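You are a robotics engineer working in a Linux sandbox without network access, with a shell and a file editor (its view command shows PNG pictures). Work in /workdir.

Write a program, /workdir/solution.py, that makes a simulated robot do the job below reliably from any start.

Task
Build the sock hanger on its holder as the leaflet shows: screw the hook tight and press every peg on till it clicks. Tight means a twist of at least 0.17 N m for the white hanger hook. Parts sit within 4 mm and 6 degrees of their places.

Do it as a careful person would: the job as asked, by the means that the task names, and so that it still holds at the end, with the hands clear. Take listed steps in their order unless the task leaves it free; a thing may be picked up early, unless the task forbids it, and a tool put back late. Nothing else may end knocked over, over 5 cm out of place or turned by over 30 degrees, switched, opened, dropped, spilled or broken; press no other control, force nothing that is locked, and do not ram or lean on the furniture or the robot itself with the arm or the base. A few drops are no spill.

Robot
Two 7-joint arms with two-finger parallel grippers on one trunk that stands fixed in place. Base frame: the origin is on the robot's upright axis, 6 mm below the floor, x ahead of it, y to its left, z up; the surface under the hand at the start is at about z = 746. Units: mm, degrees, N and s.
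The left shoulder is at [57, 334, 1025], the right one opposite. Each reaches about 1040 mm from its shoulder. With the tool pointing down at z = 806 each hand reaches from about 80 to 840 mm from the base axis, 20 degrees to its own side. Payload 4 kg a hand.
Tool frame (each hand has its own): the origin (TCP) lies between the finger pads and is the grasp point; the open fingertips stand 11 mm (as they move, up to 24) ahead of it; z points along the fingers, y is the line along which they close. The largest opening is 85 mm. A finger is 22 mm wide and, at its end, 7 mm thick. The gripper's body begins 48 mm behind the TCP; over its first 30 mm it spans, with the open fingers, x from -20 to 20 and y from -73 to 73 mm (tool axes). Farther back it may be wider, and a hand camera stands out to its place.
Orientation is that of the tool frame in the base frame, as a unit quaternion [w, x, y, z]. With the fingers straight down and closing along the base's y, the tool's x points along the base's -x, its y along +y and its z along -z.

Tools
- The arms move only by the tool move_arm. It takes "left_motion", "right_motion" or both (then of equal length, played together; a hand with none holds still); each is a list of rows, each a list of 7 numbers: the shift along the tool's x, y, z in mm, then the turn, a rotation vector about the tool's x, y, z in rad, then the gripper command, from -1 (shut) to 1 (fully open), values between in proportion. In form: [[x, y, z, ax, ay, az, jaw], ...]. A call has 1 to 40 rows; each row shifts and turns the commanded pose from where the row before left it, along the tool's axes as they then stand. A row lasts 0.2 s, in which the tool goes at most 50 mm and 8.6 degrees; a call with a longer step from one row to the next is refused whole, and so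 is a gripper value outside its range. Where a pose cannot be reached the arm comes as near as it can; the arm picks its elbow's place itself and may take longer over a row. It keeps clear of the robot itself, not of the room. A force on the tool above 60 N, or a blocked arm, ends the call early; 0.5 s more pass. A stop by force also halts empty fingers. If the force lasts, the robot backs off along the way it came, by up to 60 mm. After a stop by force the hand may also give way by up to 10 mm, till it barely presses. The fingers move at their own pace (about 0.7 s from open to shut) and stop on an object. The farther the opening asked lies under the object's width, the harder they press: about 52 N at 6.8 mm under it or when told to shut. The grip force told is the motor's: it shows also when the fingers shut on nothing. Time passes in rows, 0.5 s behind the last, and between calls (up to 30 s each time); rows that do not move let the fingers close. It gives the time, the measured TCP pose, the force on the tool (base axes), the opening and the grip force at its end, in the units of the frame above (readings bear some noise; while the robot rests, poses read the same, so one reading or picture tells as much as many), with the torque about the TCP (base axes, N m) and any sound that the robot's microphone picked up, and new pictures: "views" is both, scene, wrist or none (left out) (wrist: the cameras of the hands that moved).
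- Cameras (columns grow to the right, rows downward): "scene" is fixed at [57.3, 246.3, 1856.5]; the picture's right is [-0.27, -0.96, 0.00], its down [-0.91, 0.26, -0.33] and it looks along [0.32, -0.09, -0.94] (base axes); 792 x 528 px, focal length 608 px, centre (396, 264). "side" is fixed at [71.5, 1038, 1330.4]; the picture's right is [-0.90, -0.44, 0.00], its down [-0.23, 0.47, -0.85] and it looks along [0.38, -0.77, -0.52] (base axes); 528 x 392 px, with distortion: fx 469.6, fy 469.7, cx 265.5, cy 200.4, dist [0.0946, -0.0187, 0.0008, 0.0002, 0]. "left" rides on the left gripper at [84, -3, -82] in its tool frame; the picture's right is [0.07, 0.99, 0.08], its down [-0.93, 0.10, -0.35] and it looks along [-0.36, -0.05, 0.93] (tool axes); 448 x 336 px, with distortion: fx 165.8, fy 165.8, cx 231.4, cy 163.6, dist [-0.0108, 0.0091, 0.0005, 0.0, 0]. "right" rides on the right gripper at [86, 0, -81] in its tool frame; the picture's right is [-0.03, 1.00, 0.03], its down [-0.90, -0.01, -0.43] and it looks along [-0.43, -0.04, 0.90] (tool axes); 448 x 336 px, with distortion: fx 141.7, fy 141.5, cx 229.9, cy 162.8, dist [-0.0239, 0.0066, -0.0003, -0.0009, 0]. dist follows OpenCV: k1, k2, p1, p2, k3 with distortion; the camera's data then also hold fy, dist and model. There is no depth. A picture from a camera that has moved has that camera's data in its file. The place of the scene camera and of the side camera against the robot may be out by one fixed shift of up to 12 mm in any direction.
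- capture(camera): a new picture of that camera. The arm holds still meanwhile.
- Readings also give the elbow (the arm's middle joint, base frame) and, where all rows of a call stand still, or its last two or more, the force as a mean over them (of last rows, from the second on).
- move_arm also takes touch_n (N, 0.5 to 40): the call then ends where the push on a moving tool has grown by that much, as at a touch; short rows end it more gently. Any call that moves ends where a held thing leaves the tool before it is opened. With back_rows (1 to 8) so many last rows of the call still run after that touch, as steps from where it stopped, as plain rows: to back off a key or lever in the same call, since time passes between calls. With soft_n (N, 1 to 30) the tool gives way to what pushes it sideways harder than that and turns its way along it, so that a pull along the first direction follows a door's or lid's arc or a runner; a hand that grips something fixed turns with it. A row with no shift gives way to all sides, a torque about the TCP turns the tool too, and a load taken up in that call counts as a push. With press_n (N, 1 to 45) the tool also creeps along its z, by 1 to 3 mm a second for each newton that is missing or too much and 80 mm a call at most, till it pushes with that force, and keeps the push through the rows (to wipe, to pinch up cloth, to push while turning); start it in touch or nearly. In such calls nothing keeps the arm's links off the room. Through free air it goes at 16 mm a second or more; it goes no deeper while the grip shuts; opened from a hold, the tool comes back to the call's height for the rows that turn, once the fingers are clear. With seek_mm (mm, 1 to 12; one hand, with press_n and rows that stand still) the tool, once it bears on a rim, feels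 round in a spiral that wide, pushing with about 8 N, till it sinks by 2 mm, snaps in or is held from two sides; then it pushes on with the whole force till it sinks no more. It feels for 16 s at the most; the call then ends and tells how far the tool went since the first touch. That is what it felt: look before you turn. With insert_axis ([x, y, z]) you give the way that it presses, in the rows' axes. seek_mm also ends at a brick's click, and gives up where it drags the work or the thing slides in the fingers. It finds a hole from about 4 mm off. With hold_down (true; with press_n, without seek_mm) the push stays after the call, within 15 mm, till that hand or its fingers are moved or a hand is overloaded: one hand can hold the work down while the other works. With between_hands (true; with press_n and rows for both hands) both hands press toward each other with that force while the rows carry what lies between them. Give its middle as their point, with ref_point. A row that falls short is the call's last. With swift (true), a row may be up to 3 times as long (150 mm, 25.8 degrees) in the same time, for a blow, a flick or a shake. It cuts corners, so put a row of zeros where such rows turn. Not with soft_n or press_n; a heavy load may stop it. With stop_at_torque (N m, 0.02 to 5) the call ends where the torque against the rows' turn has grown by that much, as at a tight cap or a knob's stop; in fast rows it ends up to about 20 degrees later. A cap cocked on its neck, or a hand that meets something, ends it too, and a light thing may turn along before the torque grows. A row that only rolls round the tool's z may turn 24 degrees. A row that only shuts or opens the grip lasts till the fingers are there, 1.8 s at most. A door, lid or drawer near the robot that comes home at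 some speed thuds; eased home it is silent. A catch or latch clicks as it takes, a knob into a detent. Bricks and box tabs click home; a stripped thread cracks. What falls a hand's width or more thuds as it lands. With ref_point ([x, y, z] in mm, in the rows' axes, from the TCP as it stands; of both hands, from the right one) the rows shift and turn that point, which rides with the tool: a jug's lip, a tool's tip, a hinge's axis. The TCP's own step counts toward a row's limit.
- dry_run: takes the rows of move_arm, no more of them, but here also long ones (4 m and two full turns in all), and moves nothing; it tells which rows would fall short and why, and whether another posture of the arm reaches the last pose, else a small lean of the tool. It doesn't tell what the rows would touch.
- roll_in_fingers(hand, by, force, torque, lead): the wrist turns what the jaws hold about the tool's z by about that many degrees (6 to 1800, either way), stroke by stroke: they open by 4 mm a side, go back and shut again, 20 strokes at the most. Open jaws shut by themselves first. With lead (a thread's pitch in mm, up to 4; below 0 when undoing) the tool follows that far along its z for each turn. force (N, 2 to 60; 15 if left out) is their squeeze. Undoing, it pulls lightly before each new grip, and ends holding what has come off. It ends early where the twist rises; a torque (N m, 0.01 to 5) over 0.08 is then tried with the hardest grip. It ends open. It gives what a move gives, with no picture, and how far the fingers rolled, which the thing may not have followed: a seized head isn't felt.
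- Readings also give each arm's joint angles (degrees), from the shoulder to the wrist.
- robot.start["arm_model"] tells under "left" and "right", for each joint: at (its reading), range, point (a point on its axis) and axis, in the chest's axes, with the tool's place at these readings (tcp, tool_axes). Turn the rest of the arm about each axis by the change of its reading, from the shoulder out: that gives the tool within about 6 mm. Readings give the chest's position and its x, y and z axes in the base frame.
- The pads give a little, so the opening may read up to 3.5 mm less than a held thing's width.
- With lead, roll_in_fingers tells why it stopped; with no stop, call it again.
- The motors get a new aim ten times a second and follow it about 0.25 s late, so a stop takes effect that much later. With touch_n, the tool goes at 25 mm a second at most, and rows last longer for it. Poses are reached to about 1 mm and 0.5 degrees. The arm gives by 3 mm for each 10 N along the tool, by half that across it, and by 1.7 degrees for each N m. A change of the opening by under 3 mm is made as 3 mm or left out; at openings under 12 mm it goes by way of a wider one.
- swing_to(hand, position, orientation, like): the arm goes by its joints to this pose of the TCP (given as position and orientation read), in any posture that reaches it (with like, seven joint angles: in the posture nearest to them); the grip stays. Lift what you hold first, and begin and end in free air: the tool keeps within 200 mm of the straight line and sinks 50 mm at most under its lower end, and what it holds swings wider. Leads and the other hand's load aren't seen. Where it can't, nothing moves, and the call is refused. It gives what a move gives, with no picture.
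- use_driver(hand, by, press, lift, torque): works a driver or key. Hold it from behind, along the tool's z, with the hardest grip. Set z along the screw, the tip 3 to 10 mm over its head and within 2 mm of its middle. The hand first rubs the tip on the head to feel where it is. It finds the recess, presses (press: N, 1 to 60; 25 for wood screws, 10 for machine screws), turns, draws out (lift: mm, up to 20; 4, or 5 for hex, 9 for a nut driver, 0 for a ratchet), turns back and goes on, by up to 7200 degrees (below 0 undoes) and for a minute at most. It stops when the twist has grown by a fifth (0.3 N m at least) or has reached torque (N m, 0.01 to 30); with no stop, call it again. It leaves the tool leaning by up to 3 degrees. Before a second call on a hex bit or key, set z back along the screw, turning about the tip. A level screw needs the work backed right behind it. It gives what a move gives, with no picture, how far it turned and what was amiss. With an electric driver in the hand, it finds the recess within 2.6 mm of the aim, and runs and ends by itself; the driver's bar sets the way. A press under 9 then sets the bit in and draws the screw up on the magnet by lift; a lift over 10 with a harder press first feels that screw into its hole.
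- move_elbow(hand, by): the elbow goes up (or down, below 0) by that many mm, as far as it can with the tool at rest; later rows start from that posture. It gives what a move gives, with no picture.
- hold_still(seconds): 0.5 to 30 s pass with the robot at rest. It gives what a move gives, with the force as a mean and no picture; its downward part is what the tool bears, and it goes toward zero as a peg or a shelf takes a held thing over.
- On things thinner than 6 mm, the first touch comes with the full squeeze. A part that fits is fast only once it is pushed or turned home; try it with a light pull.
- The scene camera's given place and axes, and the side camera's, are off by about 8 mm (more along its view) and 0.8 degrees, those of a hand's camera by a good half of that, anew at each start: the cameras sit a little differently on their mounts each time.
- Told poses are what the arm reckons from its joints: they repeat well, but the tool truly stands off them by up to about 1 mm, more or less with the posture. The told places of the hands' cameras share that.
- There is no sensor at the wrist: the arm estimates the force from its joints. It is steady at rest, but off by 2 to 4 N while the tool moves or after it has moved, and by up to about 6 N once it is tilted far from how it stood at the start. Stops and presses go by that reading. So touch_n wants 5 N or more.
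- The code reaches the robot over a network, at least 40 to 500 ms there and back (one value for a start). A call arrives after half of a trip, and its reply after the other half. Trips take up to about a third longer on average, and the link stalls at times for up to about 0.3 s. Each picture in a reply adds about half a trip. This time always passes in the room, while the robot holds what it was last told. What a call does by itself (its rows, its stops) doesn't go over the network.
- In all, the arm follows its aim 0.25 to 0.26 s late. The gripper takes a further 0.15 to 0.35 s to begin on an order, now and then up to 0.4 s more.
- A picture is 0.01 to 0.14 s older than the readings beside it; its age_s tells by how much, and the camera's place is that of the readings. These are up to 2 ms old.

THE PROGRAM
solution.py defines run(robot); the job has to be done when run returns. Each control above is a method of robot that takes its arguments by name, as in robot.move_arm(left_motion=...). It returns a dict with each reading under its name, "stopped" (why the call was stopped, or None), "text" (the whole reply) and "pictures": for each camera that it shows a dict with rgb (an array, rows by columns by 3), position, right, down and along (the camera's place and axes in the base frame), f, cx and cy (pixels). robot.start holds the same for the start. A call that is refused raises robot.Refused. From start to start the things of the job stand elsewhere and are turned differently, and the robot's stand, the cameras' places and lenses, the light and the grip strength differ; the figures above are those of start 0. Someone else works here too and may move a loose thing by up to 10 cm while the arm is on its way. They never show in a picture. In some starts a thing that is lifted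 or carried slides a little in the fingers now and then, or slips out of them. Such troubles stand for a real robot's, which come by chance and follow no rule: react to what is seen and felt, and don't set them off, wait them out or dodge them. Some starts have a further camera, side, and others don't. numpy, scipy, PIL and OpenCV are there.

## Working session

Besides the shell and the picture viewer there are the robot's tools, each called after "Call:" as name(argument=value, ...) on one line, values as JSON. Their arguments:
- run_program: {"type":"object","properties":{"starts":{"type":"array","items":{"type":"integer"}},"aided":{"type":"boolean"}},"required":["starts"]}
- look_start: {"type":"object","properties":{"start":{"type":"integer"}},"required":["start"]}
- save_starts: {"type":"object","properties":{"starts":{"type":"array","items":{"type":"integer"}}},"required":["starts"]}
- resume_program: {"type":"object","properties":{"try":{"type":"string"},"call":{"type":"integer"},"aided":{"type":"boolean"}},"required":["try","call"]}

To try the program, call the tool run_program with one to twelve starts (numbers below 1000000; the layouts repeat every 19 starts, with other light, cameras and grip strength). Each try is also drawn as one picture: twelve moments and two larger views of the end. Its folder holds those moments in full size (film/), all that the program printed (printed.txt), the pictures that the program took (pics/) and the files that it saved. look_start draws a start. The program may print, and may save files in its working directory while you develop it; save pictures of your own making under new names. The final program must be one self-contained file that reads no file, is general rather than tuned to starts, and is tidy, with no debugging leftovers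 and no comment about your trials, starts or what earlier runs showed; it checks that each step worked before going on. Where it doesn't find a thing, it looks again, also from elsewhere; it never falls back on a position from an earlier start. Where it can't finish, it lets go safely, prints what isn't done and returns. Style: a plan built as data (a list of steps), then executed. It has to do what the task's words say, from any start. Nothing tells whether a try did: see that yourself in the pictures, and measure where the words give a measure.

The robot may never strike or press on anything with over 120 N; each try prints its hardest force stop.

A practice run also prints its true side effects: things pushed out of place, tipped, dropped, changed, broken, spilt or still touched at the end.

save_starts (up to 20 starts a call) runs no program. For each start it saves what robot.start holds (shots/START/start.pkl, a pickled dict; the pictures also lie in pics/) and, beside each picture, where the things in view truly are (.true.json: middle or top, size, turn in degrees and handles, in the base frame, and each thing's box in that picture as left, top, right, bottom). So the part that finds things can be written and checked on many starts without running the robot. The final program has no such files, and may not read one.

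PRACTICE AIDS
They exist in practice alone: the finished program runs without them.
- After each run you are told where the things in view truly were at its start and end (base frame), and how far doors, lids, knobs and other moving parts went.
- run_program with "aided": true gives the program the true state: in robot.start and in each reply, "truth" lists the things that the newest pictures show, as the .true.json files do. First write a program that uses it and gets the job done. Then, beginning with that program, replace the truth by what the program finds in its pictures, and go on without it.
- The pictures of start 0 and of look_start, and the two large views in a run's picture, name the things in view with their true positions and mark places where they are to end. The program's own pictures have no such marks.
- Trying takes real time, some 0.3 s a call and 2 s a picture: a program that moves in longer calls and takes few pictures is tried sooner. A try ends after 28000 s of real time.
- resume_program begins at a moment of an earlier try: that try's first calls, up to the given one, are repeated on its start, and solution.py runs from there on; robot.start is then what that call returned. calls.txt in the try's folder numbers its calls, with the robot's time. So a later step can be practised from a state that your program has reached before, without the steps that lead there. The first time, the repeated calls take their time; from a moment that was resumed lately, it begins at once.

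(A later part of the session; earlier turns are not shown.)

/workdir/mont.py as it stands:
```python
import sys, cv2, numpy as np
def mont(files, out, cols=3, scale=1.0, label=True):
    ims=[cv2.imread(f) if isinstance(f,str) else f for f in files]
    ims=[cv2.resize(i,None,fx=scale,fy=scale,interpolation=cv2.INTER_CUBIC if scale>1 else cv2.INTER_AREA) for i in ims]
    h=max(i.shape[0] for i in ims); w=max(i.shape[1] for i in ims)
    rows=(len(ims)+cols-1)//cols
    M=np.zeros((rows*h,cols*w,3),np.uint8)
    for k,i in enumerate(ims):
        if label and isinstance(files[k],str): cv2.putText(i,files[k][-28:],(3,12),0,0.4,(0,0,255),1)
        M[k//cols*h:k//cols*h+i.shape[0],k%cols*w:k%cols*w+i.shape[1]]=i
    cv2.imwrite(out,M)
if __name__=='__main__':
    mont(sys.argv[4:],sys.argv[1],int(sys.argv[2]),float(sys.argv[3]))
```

View /workdir/tmp/a.png

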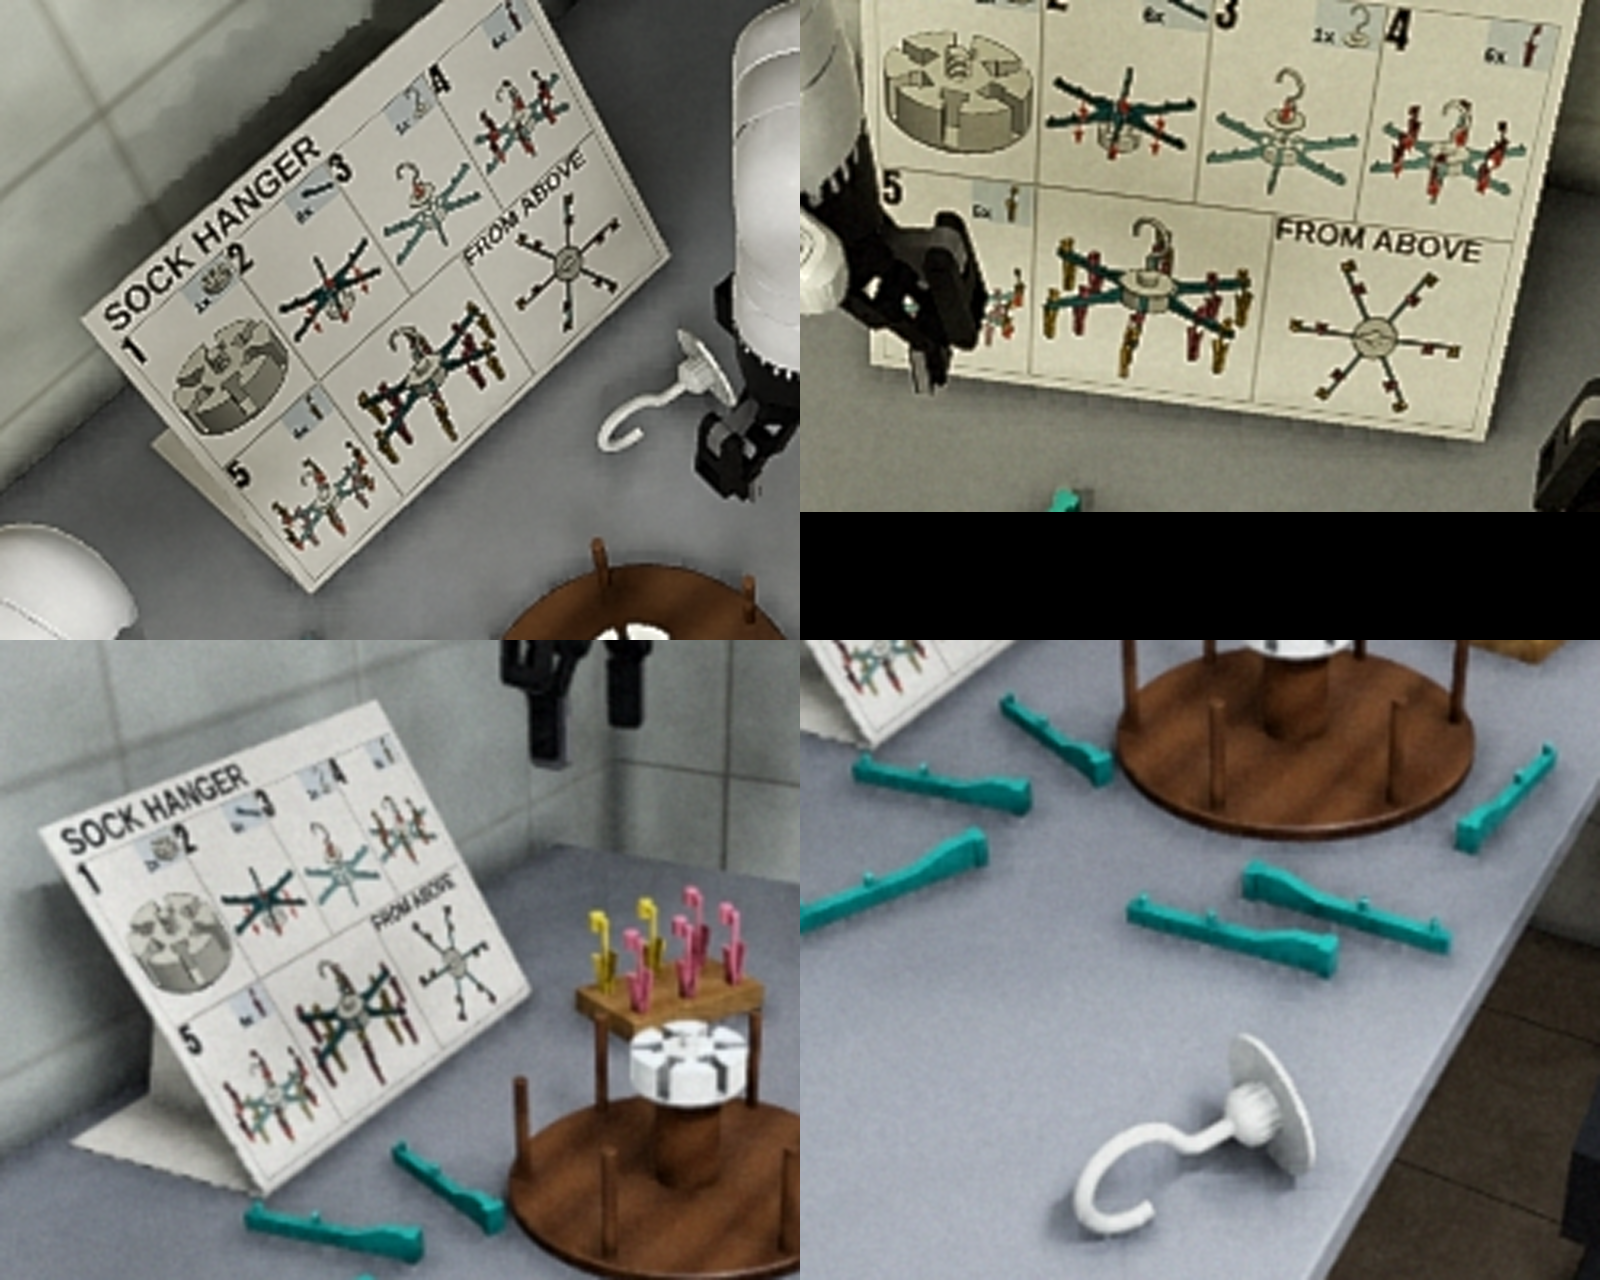

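```bash
cd /workdir; python3 mont.py tmp/m3.png 4 0.9 shots/{1,2,3,4,5,6,7,8,9,10,11,12}/pics/000_side.png
```

```text
(no output)
```

View /workdir/tmp/m2.png

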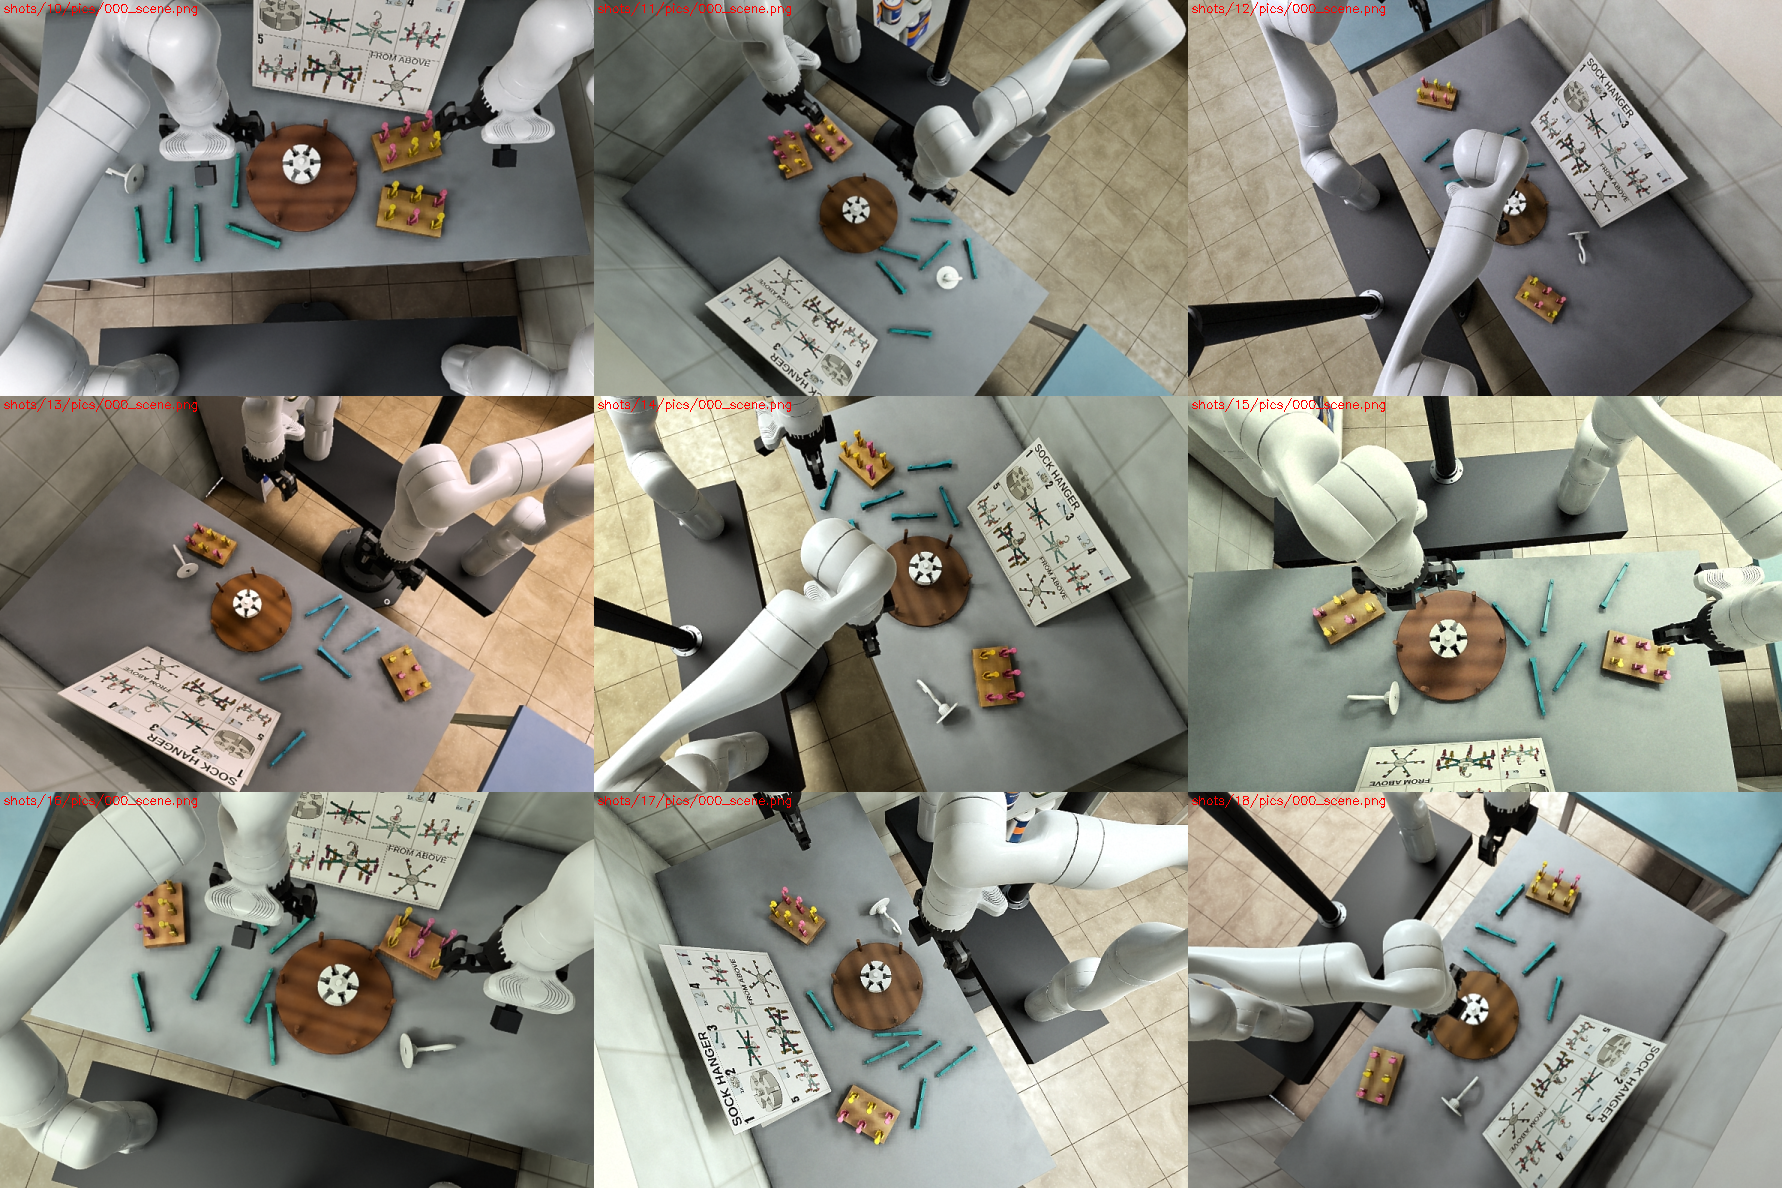

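View /workdir/tmp/m3.png

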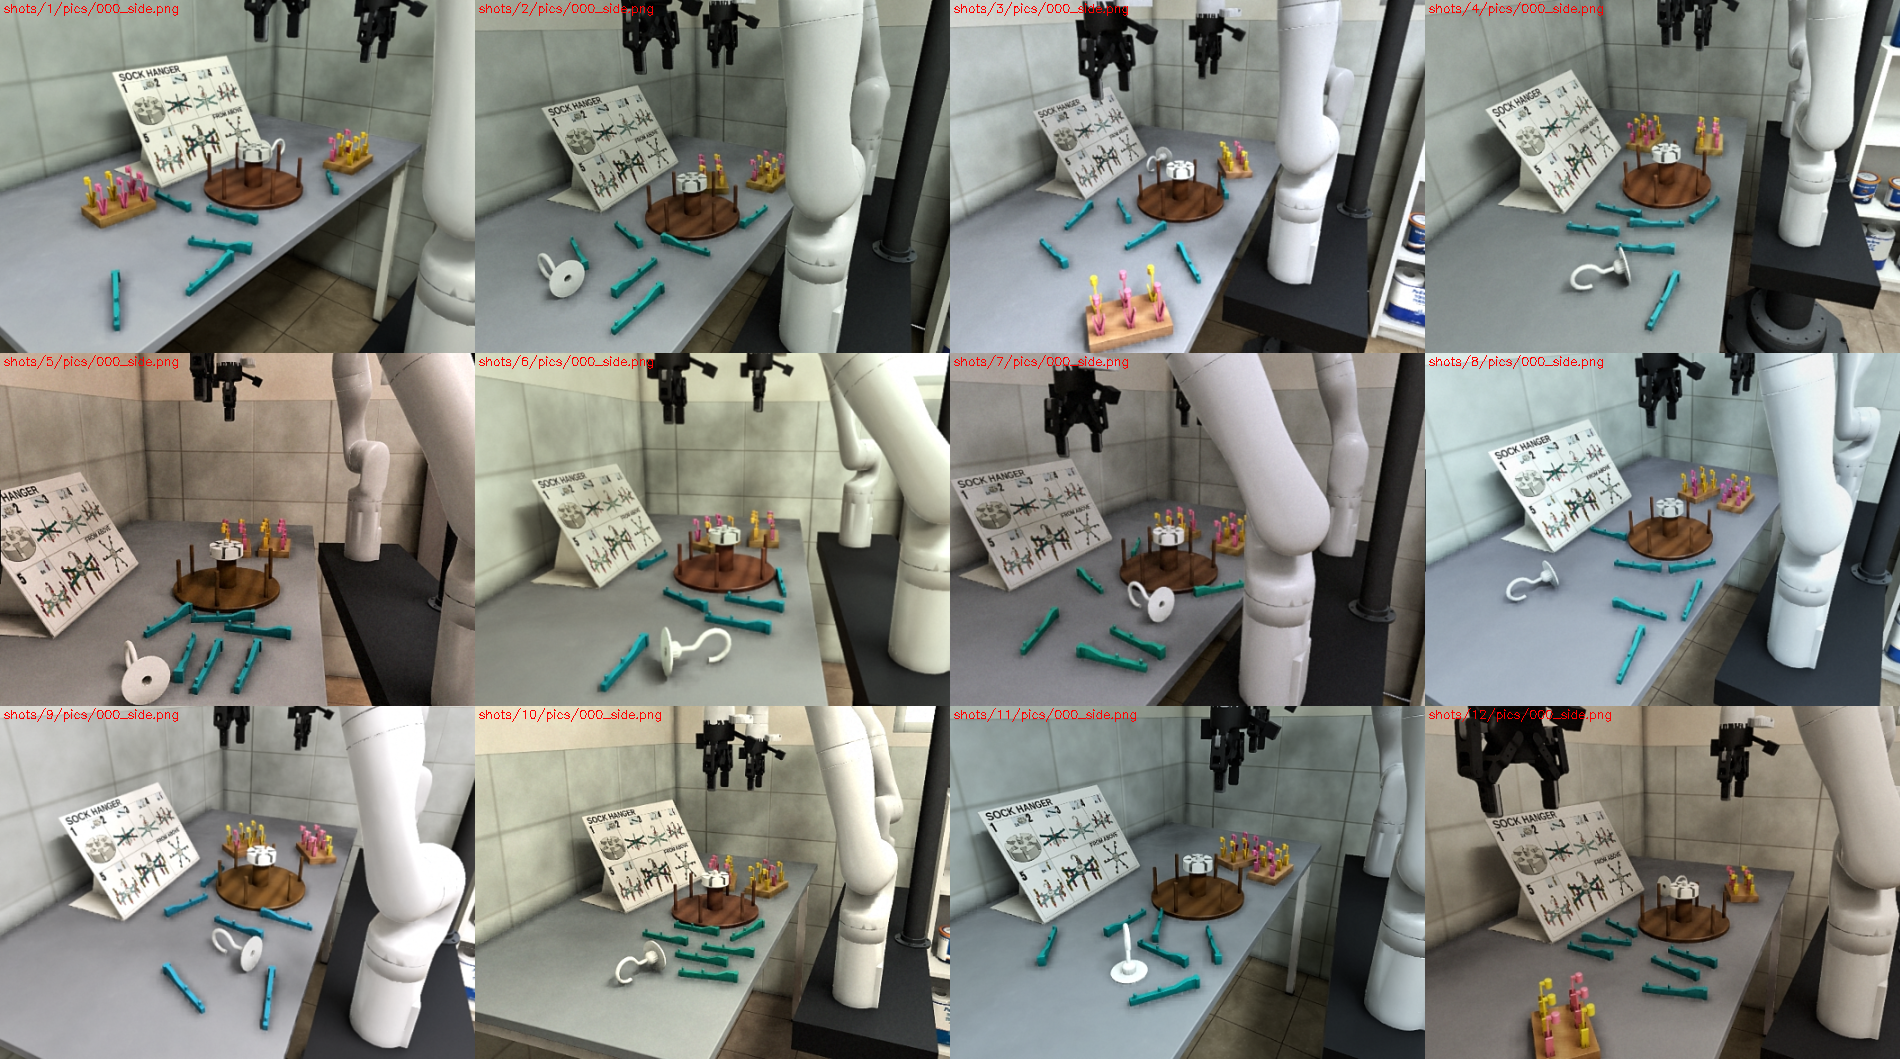

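```bash
cd /workdir; mkdir -p dev; cat > dev/base.py <<'E'
import numpy as np, cv2, pickle, time
from scipy.spatial.transform import Rotation as Rot
def unit(v):
    v=np.asarray(v,float); return v/np.linalg.norm(v)
def Rz(a): return Rot.from_euler('z',a,degrees=True).as_matrix()
def Rv(v): return Rot.from_rotvec(v).as_matrix()
def down(yaw):
    "tool down, tool x (camera side) toward yaw"
    return Rz(yaw)@np.diag([1.,-1,-1])
def qR(q): return Rot.from_quat([q[1],q[2],q[3],q[0]]).as_matrix()
class Bot:
    def __init__(s,robot):
        s.r=robot; s.last=robot.start; s.n=0; s.log=[]
        s.cam={}
        for h in('left','right'):
            if h in s.last.get('pictures',{}):
                p,R=s.pose(h); c=s.last['pictures'][h]
                s.cam[h]=(R.T@(c['position']-p),R.T@np.c_[c['right'],c['down'],c['along']])
    def pose(s,h): return np.array(s.last[h+'_position']),qR(s.last[h+'_orientation'])
    def rows(s,h,p,R,jaw,step=45,ang=8):
        p0,R0=s.pose(h); rv=Rot.from_matrix(R0.T@R).as_rotvec()
        n=int(max(1,np.ceil(np.linalg.norm(p-p0)/step),np.ceil(np.degrees(np.linalg.norm(rv))/ang)))
        out=[]
        for i in range(n):
            Ri=R0@Rv(rv*i/n); out.append([*(Ri.T@(p-p0)/n),*(rv/n),jaw])
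        return [[float(x) for x in r] for r in out]
    def do(s,h,rows,**kw):
        s.last=s.r.move_arm(**{h+'_motion':rows},**kw); return s.last
    def go(s,h,p,R,jaw,step=45,ang=8,**kw):
        rows=s.rows(h,np.array(p,float),R,jaw,step,ang)
        for i in range(0,len(rows),40):
            s.do(h,rows[i:i+40],**kw)
            if s.last['stopped']: break
        s.say(h,'go',p,R); return s.last
    def say(s,h,tag,p=None,R=None):
        L=s.last; e=''
        if p is not None:
            p1,R1=s.pose(h); e=f'err {np.round(p1-p,1)} {np.degrees(Rot.from_matrix(R1.T@R).magnitude()):.1f}'
        print(tag,h,L['clock'],L[h+'_position'],e,'F',L[h+'_ft_force'],'T',L[h+'_ft_torque'],'gap',L[h+'_finger_gap'],L[h+'_finger_force'],'j',L[h+'_joint angles'],L['stopped'],L.get('sound',''))
    def swing(s,h,p,R,**kw):
        q=Rot.from_matrix(R).as_quat()
        try:
            s.last=s.r.swing_to(hand=h,position=[float(x) for x in p],orientation=[float(q[3]),*map(float,q[:3])],**kw); s.say(h,'swing',p,R); return True
        except s.r.Refused as e:
            print('refused',e); return False
    def snap(s,h,tag=''):
        r=s.r.capture(camera=h); c=dict(r['pictures'][h])
        if h in('left','right'):
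            c['tp'],c['tR']=s.pose(h); c['gap']=s.last[h+'_finger_gap']
        c['tag']=tag; c['hand']=h; c['truth']=r.get('truth'); s.log.append(c); return c
    def save(s): pickle.dump(s.log,open('log.pkl','wb'))
    def lookpose(s,h,target,dist,R):
        t,Rc=s.cam[h]; return np.array(target)-R@(t+Rc[:,2]*dist)
E
cat > dev/e1.py <<'E'
def run(robot):
    import os,sys
    print(os.getcwd(), sys.version)
    b=Bot(robot)
    print([k for k in robot.start]); print(robot.start.get('truth'))
    hub=np.array([455,150,835.])
    h='left'
    b.go('right',[366,-300,1100],down(180),1)
    print(b.last['text'])
    R=down(180)
    b.go(h,b.lookpose(h,hub,160,R),R,1); b.snap(h,'hub')
    R=Rv([0,-0.6,0])@down(180)
    b.go(h,b.lookpose(h,[790,110,840],220,R),R,1); b.snap(h,'leaf')
    b.go(h,b.lookpose(h,[815,0,880],140,R),R,1); b.snap(h,'leaf')
    b.go(h,b.lookpose(h,[760,60,800],140,R),R,1); b.snap(h,'leaf')
    b.go(h,b.lookpose(h,[830,170,880],140,R),R,1); b.snap(h,'leaf')
    R=down(180)
    b.go(h,[450,400,1000],R,1)
    b.go(h,b.lookpose(h,[327,585,778],150,R),R,1); b.snap(h,'hook')
    b.go(h,[350,500,900],R,1)
    b.go(h,b.lookpose(h,[365,370,757],130,R),R,1); b.snap(h,'arm')
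    b.go(h,[400,500,1000],R,1)
    h='right'
    b.go(h,b.lookpose(h,[365,-115,835],125,R),R,1); b.snap(h,'peg')
    R=Rv([0,-0.7,0])@down(180)
    b.go(h,[450,-130,1000],R,1)
    b.go(h,b.lookpose(h,[581,-119,815],135,R),R,1); b.snap(h,'peg')
    b.snap('scene')
    print(b.r.capture(camera='side')['text'])
    b.save()
E
cat dev/base.py dev/e1.py > solution.py
```

```text
(no output)
```

Call:
run_program(starts=[0], aided=true)

```text
start 0: the program ran to its end; ended at 30 s after 25 calls; force stops 0; side effects: none; picture: runs/002_start0/film.png
truly, at the start (base frame, mm): teal hanger arm middle [283.0, 176.0, 757.0], turned -99.0 degrees; teal hanger arm middle [337.0, 344.0, 757.0], turned 180.0 degrees; teal hanger arm middle [392.0, 396.0, 757.0], turned 3.0 degrees; teal hanger arm middle [648.0, 334.0, 757.0], turned 7.0 degrees; teal hanger arm middle [611.0, 246.0, 757.0], turned -25.0 degrees; teal hanger arm middle [609.0, 445.0, 757.0], turned 62.0 degrees; white hanger hook middle [327.0, 585.0, 778.0], turned 58.0 degrees; yellow sock peg middle [653.0, -97.0, 794.0], turned -119.0 degrees; yellow sock peg middle [399.0, -66.0, 794.0], turned -101.0 degrees; yellow sock peg middle [337.0, -108.0, 794.0], turned -101.0 degrees; yellow sock peg middle [379.0, -170.0, 794.0], turned -101.0 degrees; yellow sock peg middle [628.0, -144.0, 794.0], turned -119.0 degrees; yellow sock peg middle [347.0, -56.0, 794.0], turned -101.0 degrees; pink sock peg middle [607.0, -72.0, 794.0], turned -119.0 degrees; pink sock peg middle [389.0, -118.0, 794.0], turned -101.0 degrees; pink sock peg middle [581.0, -119.0, 794.0], turned -119.0 degrees
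truly, at the end (base frame, mm): teal hanger arm middle [283.0, 176.0, 757.0], turned -99.0 degrees; teal hanger arm middle [337.0, 344.0, 757.0], turned 180.0 degrees; teal hanger arm middle [392.0, 396.0, 757.0], turned 3.0 degrees; teal hanger arm middle [648.0, 334.0, 757.0], turned 7.0 degrees; teal hanger arm middle [611.0, 246.0, 757.0], turned -25.0 degrees; teal hanger arm middle [609.0, 445.0, 757.0], turned 62.0 degrees; white hanger hook middle [327.0, 585.0, 778.0], turned 58.0 degrees; yellow sock peg middle [653.0, -97.0, 794.0], turned -119.0 degrees; yellow sock peg middle [399.0, -66.0, 794.0], turned -101.0 degrees; yellow sock peg middle [337.0, -108.0, 794.0], turned -101.0 degrees; yellow sock peg middle [379.0, -170.0, 794.0], turned -101.0 degrees; yellow sock peg middle [628.0, -144.0, 794.0], turned -119.0 degrees; yellow sock peg middle [347.0, -56.0, 794.0], turned -101.0 degrees; pink sock peg middle [607.0, -72.0, 794.0], turned -119.0 degrees; pink sock peg middle [389.0, -118.0, 794.0], turned -101.0 degrees; pink sock peg middle [581.0, -119.0, 794.0], turned -119.0 degrees

right_finger_gap: 85.3
right_finger_force: 0.0
right_joint angles: [20.2, -1.0, 14.5, 97.5, 0.2, 83.4, 174.3]
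right_elbow: [56.1, -337.0, 1446.0]
right joints allow a turn about the tool's z of: [350.0, 0.0]
chest position: [0.0, -0.1, 1024.9]
chest axes: [[1.0, 0.0, -0.0001], [0.0, 1.0, 0.0], [0.0001, 0.0, 1.0]]
go left 4.4 [480.3, 160.2, 901.7] err [-0.4  0.5 -0.1] 0.0 F [-0.7, 1.2, 0.4] T [-0.14, 0.05, -0.02] gap 85.3 0.1 j [-15.7, 45.4, -65.2, 96.3, 44.2, 68.0, 119.1] None 
go left 6.3 [725.0, 121.9, 943.8] err [ 0.8 -0.7  0.1] 0.4 F [0.4, 3.2, -0.4] T [-0.42, 0.11, -0.44] gap 85.3 0.0 j [-4.1, 49.1, -52.4, 80.1, 73.3, 52.4, 111.2] None 
go left 8.0 [814.5, 8.7, 938.2] err [-0.4 -0.1 -0.1] 0.4 F [-0.3, 2.9, 0.1] T [-0.22, 0.08, -0.38] gap 85.3 0.0 j [15.5, 64.2, -49.1, 42.4, 70.5, 63.2, 126.2] None 
go left 10.0 [760.0, 69.3, 857.9] err [ 0.1  0.5 -0.4] 0.2 F [0.3, 3.3, 0.7] T [-0.17, 0.01, -0.33] gap 85.3 0.0 j [5.2, 59.7, -45.8, 72.0, 79.5, 49.7, 105.8] None 
go left 11.7 [830.1, 177.6, 939.0] err [ 0.2 -1.2  0.7] 0.2 F [-0.9, 2.6, -0.1] T [-0.16, -0.1, -0.34] gap 85.3 0.1 j [-6.0, 59.1, -53.5, 59.5, 70.3, 54.4, 130.9] None 
go left 14.5 [450.0, 400.2, 1000.3] err [0.  0.2 0.3] 0.2 F [0.3, 1.4, 0.7] T [-0.11, 0.02, -0.06] gap 85.3 0.1 j [-58.9, 35.9, -79.4, 96.6, 36.0, 78.4, 153.7] None 
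go left 16.4 [356.0, 594.2, 835.0] err [-0.3 -0.  -0.5] 0.4 F [-0.5, 1.0, 1.1] T [-0.08, 0.02, 0.06] gap 85.3 0.1 j [-84.2, 51.9, -70.1, 111.4, 56.9, 61.6, 168.4] None 
go left 18.4 [350.0, 500.5, 900.2] err [0.  0.5 0.2] 0.3 F [1.3, 1.3, -0.4] T [-0.02, 0.26, -0.06] gap 85.3 0.1 j [-82.3, 40.5, -79.7, 117.6, 46.2, 63.0, 160.4] None 
go left 20.0 [402.1, 378.6, 794.9] err [ 0.7  0.3 -1. ] 0.4 F [0.2, 1.9, -0.2] T [-0.23, 0.09, -0.01] gap 85.3 0.1 j [-47.9, 47.5, -60.1, 123.2, 60.5, 47.7, 128.3] None 
go left 22.0 [398.9, 501.7, 999.9] err [-1.1  1.7 -0.1] 0.3 F [1.6, 1.1, 1.1] T [-0.19, 0.14, -0.03] gap 85.3 0.1 j [-78.8, 40.3, -88.4, 99.4, 40.6, 81.7, 163.8] None 
go right 24.7 [397.2, -111.6, 866.4] err [-1.  -2.5 -1.3] 0.2 F [-0.1, 2.8, 0.1] T [-0.55, -0.04, -0.05] gap 85.3 0.1 j [36.5, 26.0, 5.2, 110.2, -3.2, 44.0, 150.4] None 
go right 26.9 [450.2, -129.6, 1001.1] err [0.2 0.4 1.1] 0.2 F [-0.4, 0.0, 0.1] T [-0.06, 0.02, -0.08] gap 85.3 0.0 j [81.1, 5.3, 38.3, 126.5, 53.3, 29.2, 93.3] None 
go right 29.3 [577.0, -113.1, 866.3] err [ 0.8 -0.3  0.8] 0.3 F [-0.1, 1.3, 2.9] T [-0.22, 0.2, -0.16] gap 85.3 0.1 j [66.8, 40.5, 47.2, 118.5, 56.8, -6.8, 85.0] None 
taken
```

```bash
cd /workdir; ls -R runs/002_start0 | head -70 | tr '\n' ' '; head -c 600 runs/002_start0/printed.txt; echo; sed -n 4,20p runs/002_start0/printed.txt | cut -c1-200; head -5 runs/002_start0/calls.txt | cut -c1-200
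cat > showlog.py <<'E'
import pickle,sys,cv2
from mont import mont
L=pickle.load(open(sys.argv[1]+'/log.pkl','rb'))
idx=[int(a) for a in sys.argv[4:]] or range(len(L))
ims=[L[i]['rgb'][...,::-1].copy() for i in idx]
for i,m in zip(idx,ims): cv2.putText(m,f"{i} {L[i]['tag']}",(3,10),0,0.35,(0,0,255),1)
mont(ims,'tmp/a.png',int(sys.argv[2]),float(sys.argv[3]))
E
python3 showlog.py runs/002_start0 3 1.5 0 1 2 3 4 5 6 7 8
```

```text
runs/002_start0: calls.txt film film.png log.pkl pics printed.txt solution.py  runs/002_start0/film: 00_0s.png 01_6s.png 02_6s.png 03_12s.png 04_12s.png 05_18s.png 06_18s.png 07_25s.png 08_25s.png 09_29s.png 10_29s.png 11_30s.png  runs/002_start0/pics: 000_left.json 000_left.png 000_right.json 000_right.png 000_scene.json 000_scene.png 000_side.json 000_side.png 003_left.json 003_left.png 006_left.json 006_left.png 008_left.json 008_left.png 010_left.json 010_left.png 013_left.json 013_left.png 016_left.json 016_left.png 020_left.json 020_left.png 024_right.json 024_right.png 027_right.json 027_right.png 028_scene.json 028_scene.png 029_side.json 029_side.png /workdir/runs/002_start0 3.13.15 (main, Aug  5 2026, 12:25:43) [GCC 15.3.0]
['stopped', 'text', 'clock', 'left_position', 'left_orientation', 'left_ft_force', 'left_ft_torque', 'left_finger_gap', 'left_finger_force', 'left_joint angles', 'left_elbow', 'right_position', 'right_orientation', 'right_ft_force', 'right_ft_torque', 'right_finger_gap', 'right_finger_force', 'right_joint angles', 'right_elbow', 'chest position', 'chest axes', 'truth', 'pictures', 'arm_model']
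[{'name': 'teal hanger arm', 'centre': [283.0, 176.0, 757.0], 'size': [135.0, 15.0, 22.0], 'yaw': -99.0, 'tilt': 0, 'foot_top_z
go right 2.5 [366.8, -298.9, 1100.3] err [0.8 1.1 0.3] 0.1 F [1.1, 2.1, 0.2] T [-0.57, 0.16, 0.11] gap 85.3 0.0 j [20.2, -1.0, 14.5, 97.5, 0.2, 83.4, 174.3] None 
clock: 2.5
left_position: [463.0, 284.7, 1111.9]
left_orientation: [0.001, 0.0, 1.0, -0.001]
left_ft_force: [0.3, 2.2, 0.4]
left_ft_torque: [-0.27, 0.07, 0.05]
left_finger_gap: 85.3
left_finger_force: 0.1
left_joint angles: [-40.5, 31.8, -82.6, 78.5, 31.7, 95.8, 142.8]
left_elbow: [217.1, 479.0, 1386.2]
right_position: [366.8, -298.9, 1100.3]
right_orientation: [0.0, 0.0, 1.0, 0.001]
right_ft_force: [1.1, 2.1, 0.2]
right_ft_torque: [-0.57, 0.16, 0.11]
right_finger_gap: 85.3
right_finger_force: 0.0
right_joint angles: [20.2, -1.0, 14.5, 97.5, 0.2, 83.4, 174.3]
1 2.5 s move_arm
2 4.4 s move_arm
3 4.5 s capture
4 6.3 s move_arm
5 6.4 s capture
```

View /workdir/tmp/a.png

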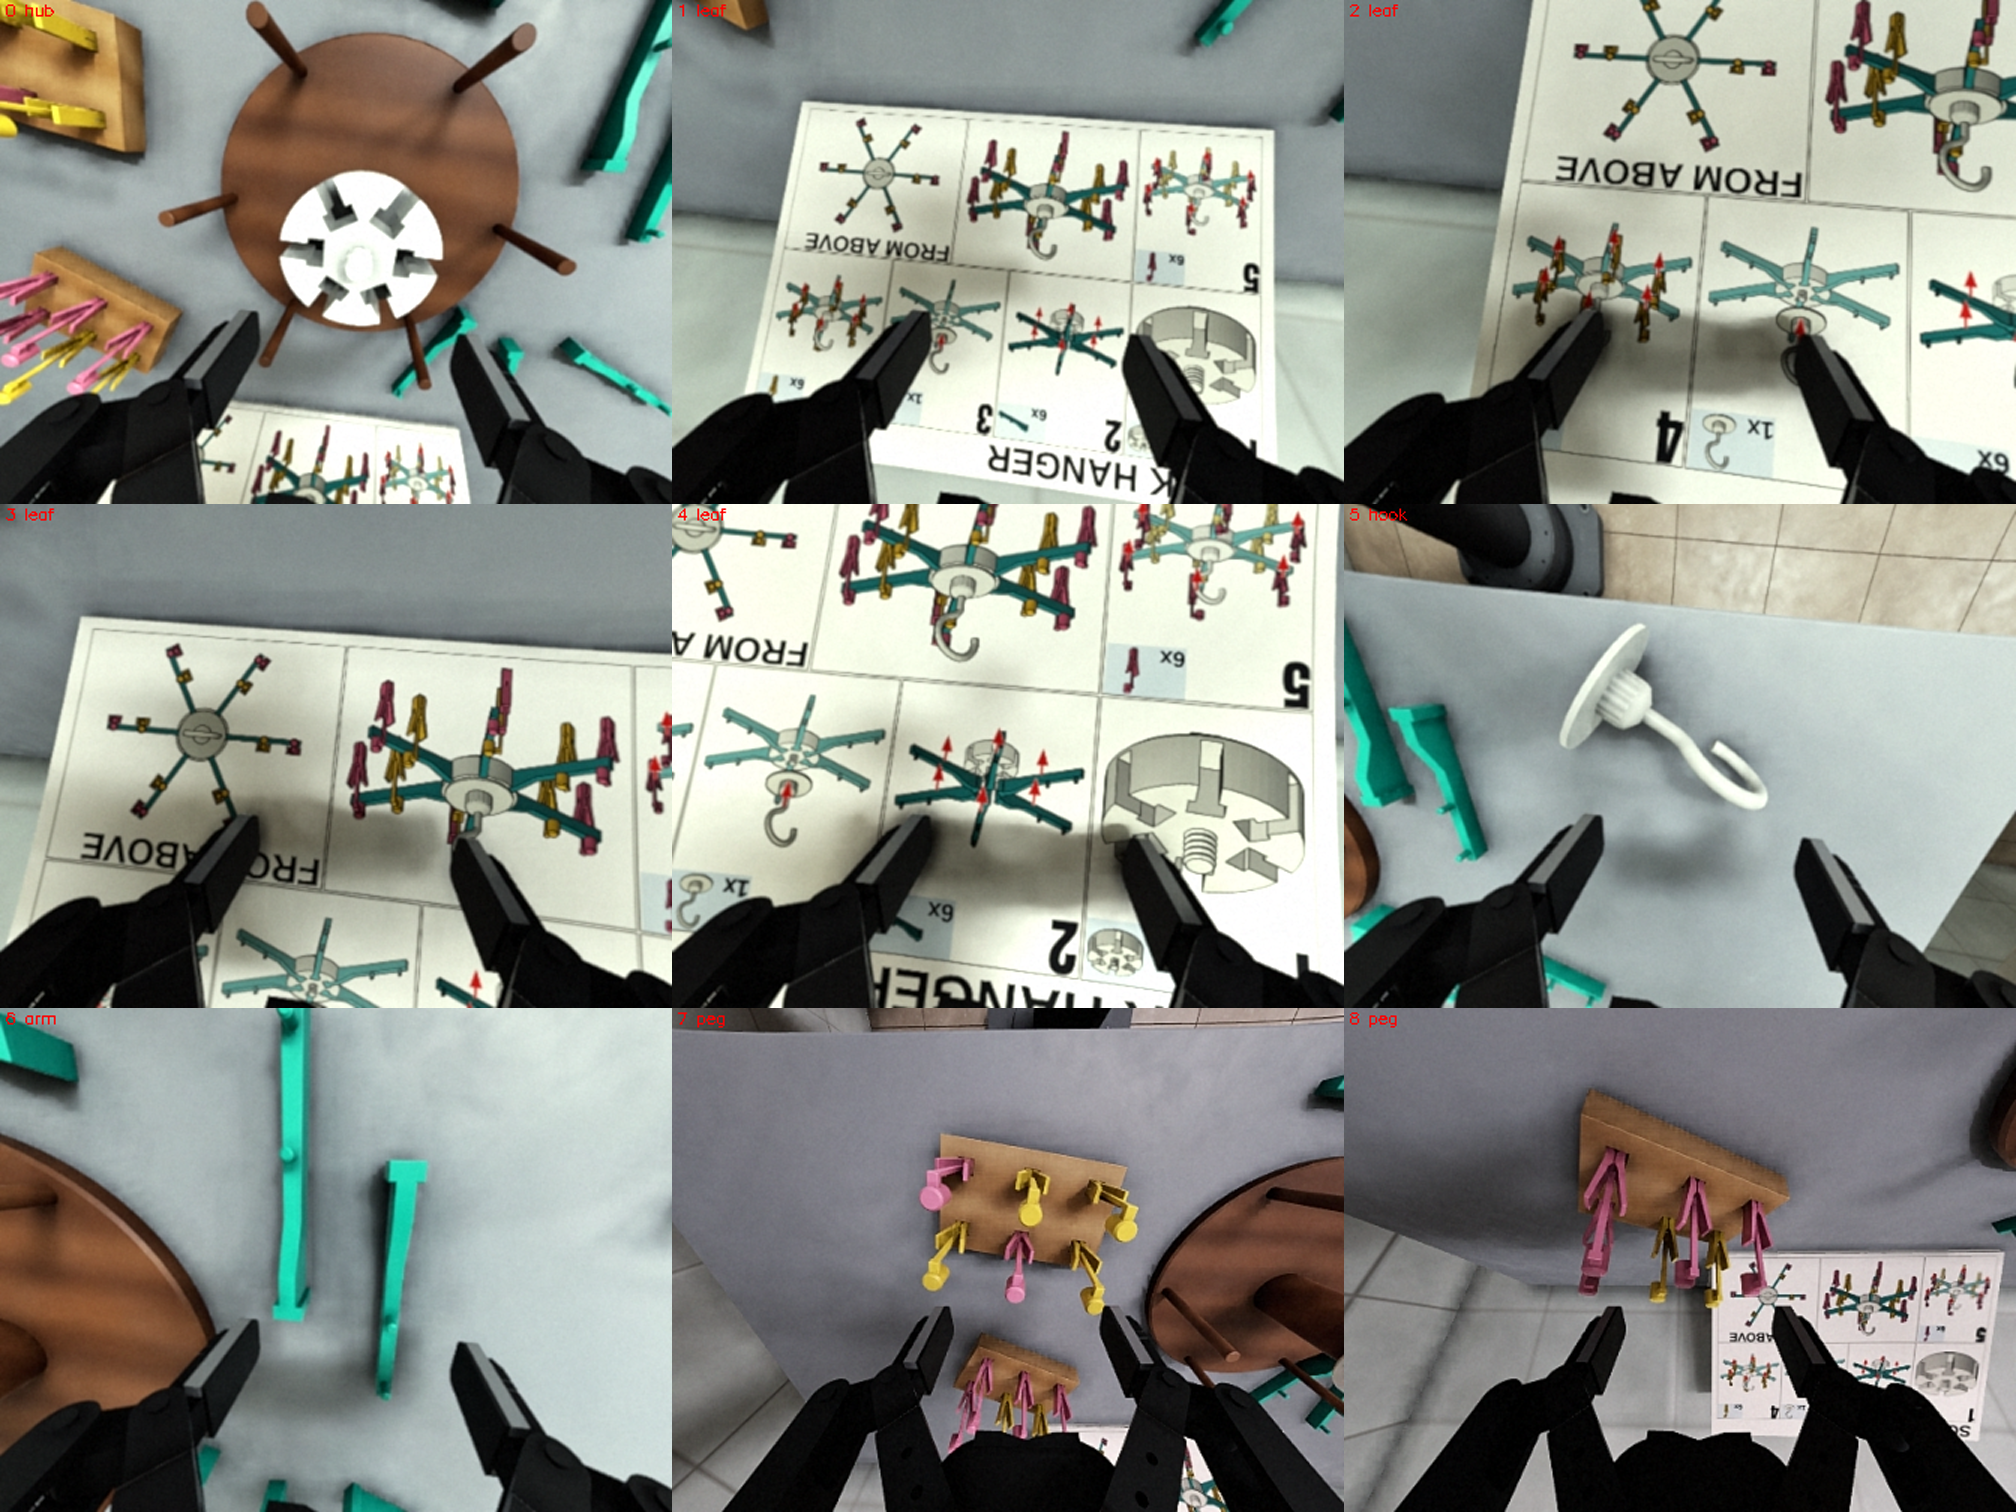

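```bash
cd /workdir; cat > crop.py <<'E'
import pickle,sys,cv2,numpy as np
from mont import mont
# crop.py run cols outsize  idx:x0,y0,w,h[,r] ...
L=pickle.load(open(sys.argv[1]+'/log.pkl','rb'))
S=int(sys.argv[3]); ims=[]
for a in sys.argv[4:]:
    i,r=a.split(':'); r=[int(x) for x in r.split(',')]; x,y,w,h=r[:4]
    m=L[int(i)]['rgb'][y:y+h,x:x+w,::-1]; s=S/w
    m=cv2.resize(m,None,fx=s,fy=s,interpolation=cv2.INTER_CUBIC)
    if len(r)>4: m=np.rot90(m,r[4]).copy()
    else:
        for u in range((x+9)//10*10,x+w,10):
            U=int((u-x+.5)*s); cv2.line(m,(U,0),(U,5),(0,0,255)); 
            if u%20==0: cv2.putText(m,str(u),(U-10,16),0,0.35,(0,0,255))
        for v in range((y+9)//10*10,y+h,10):
            V=int((v-y+.5)*s); cv2.line(m,(0,V),(5,V),(0,0,255)); 
            if v%20==0: cv2.putText(m,str(v),(6,V+4),0,0.35,(0,0,255))
    ims.append(m)
mont(ims,'tmp/a.png',int(sys.argv[2]),1.0)
E
python3 crop.py runs/002_start0 3 560 3:60,85,150,150,2 3:220,95,190,170,2 4:275,135,160,140,2 0:180,105,125,125 7:155,80,165,135 8:145,80,165,135,2
```

```text
(no output)
```

View /workdir/tmp/a.png

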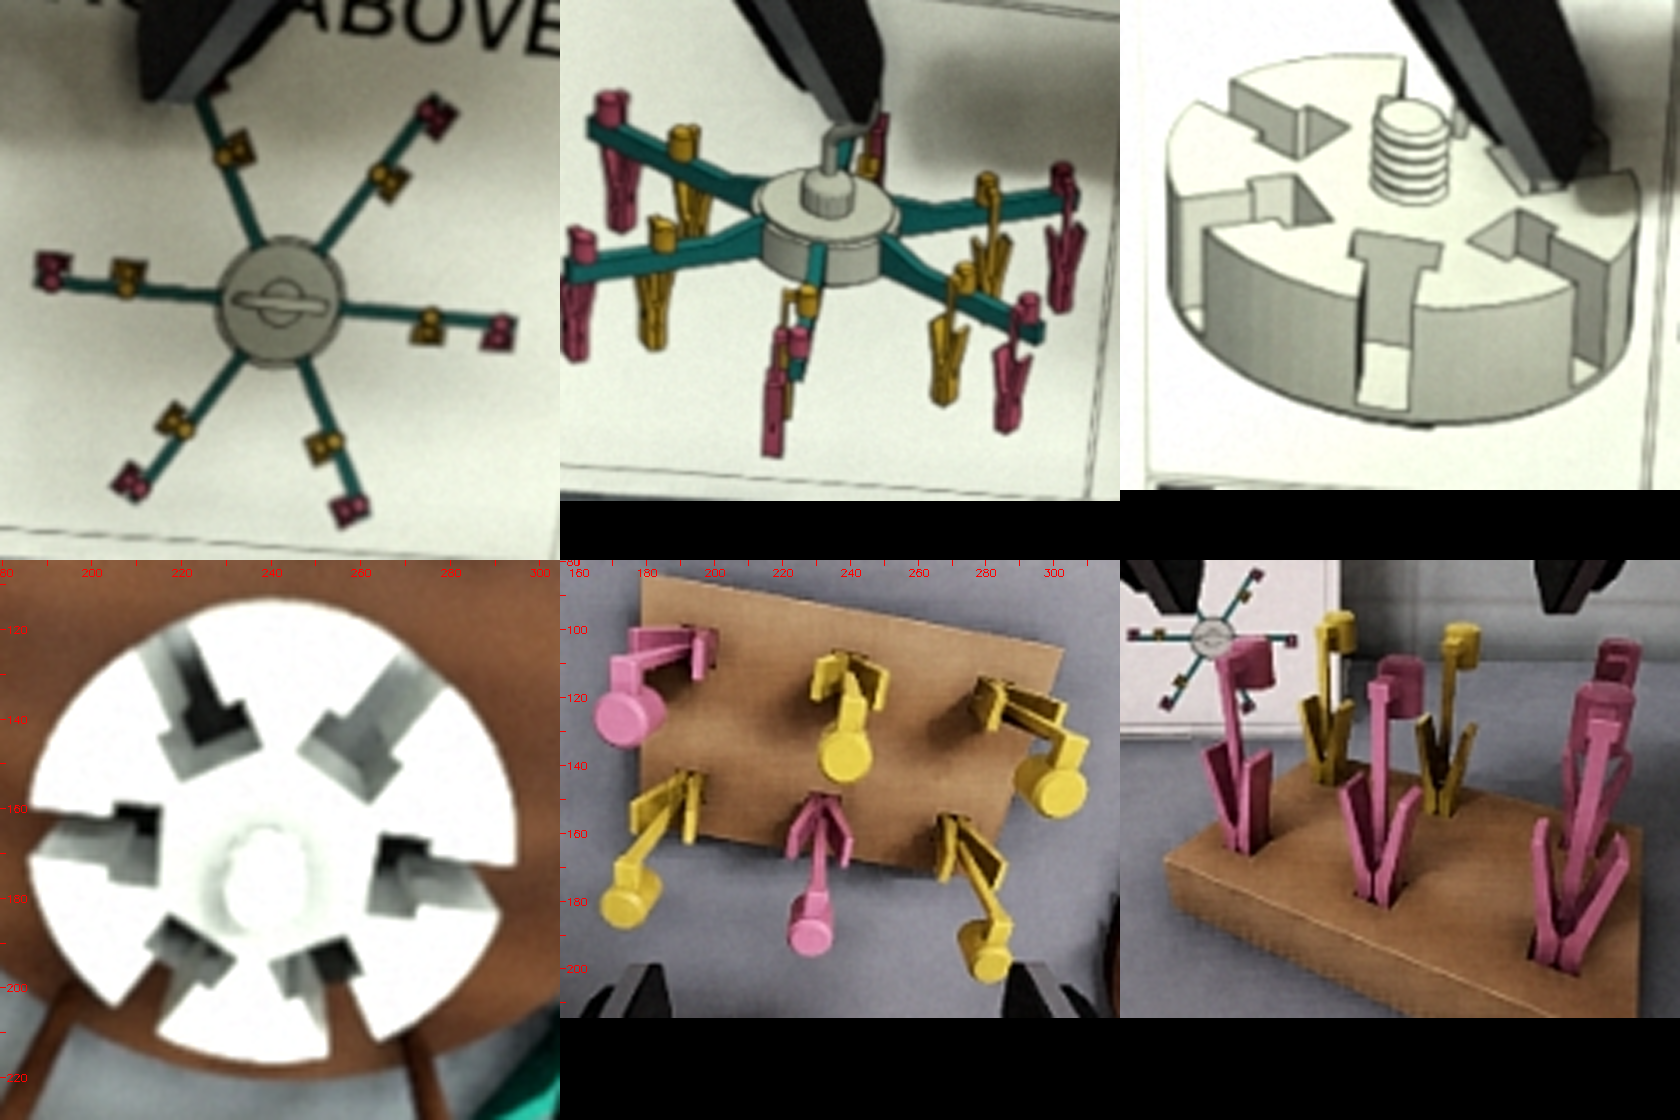

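```bash
cd /workdir
cat > dev/lay.py <<'E'
import json,glob,pickle,numpy as np,cv2
def truth(s):
    th={}
    for f in glob.glob(f'/workdir/shots/{s}/pics/*.true.json'):
        for t in json.load(open(f))['things']: th[(t['name'],tuple(t['centre']))]=t
    return list(th.values())
def start(s): return pickle.load(open(f'/workdir/shots/{s}/start.pkl','rb'))
def ortho(c,z,x0=100,x1=1100,y0=-800,y1=900,res=3):
    X,Y=np.meshgrid(np.arange(x1,x0,-res),np.arange(y1,y0,-res),indexing='ij')
    P=np.stack([X,Y,np.full_like(X,z)],-1)-c['position']
    u=P@c['right']/(P@c['along'])*c['f']+c['cx']; v=P@c['down']/(P@c['along'])*c['f']+c['cy']
    return cv2.remap(c['rgb'][...,::-1].copy(),u.astype('f4'),v.astype('f4'),cv2.INTER_LINEAR)
if __name__=='__main__':
    import sys; sys.path.insert(0,'/workdir')
    from mont import mont
    ims=[]
    for s in range(19):
        d=start(s); T=truth(s); z=[t['foot_top_z'][0] for t in T if 'arm' in t['name']][0]
        m=ortho(d['pictures']['scene'],int(z),res=4)
        for y in(334,-334):
            cv2.circle(m,(int((900-y)/4),int((1100-60)/4)),int(715/4),(0,0,255) if y>0 else (0,255,0),1)
        cv2.putText(m,str(s),(3,15),0,0.6,(0,255,255),2)
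        ims.append(m)
    mont(ims,'/workdir/tmp/a.png',4,1)
E
python3 dev/lay.py
```

```text
(no output)
```

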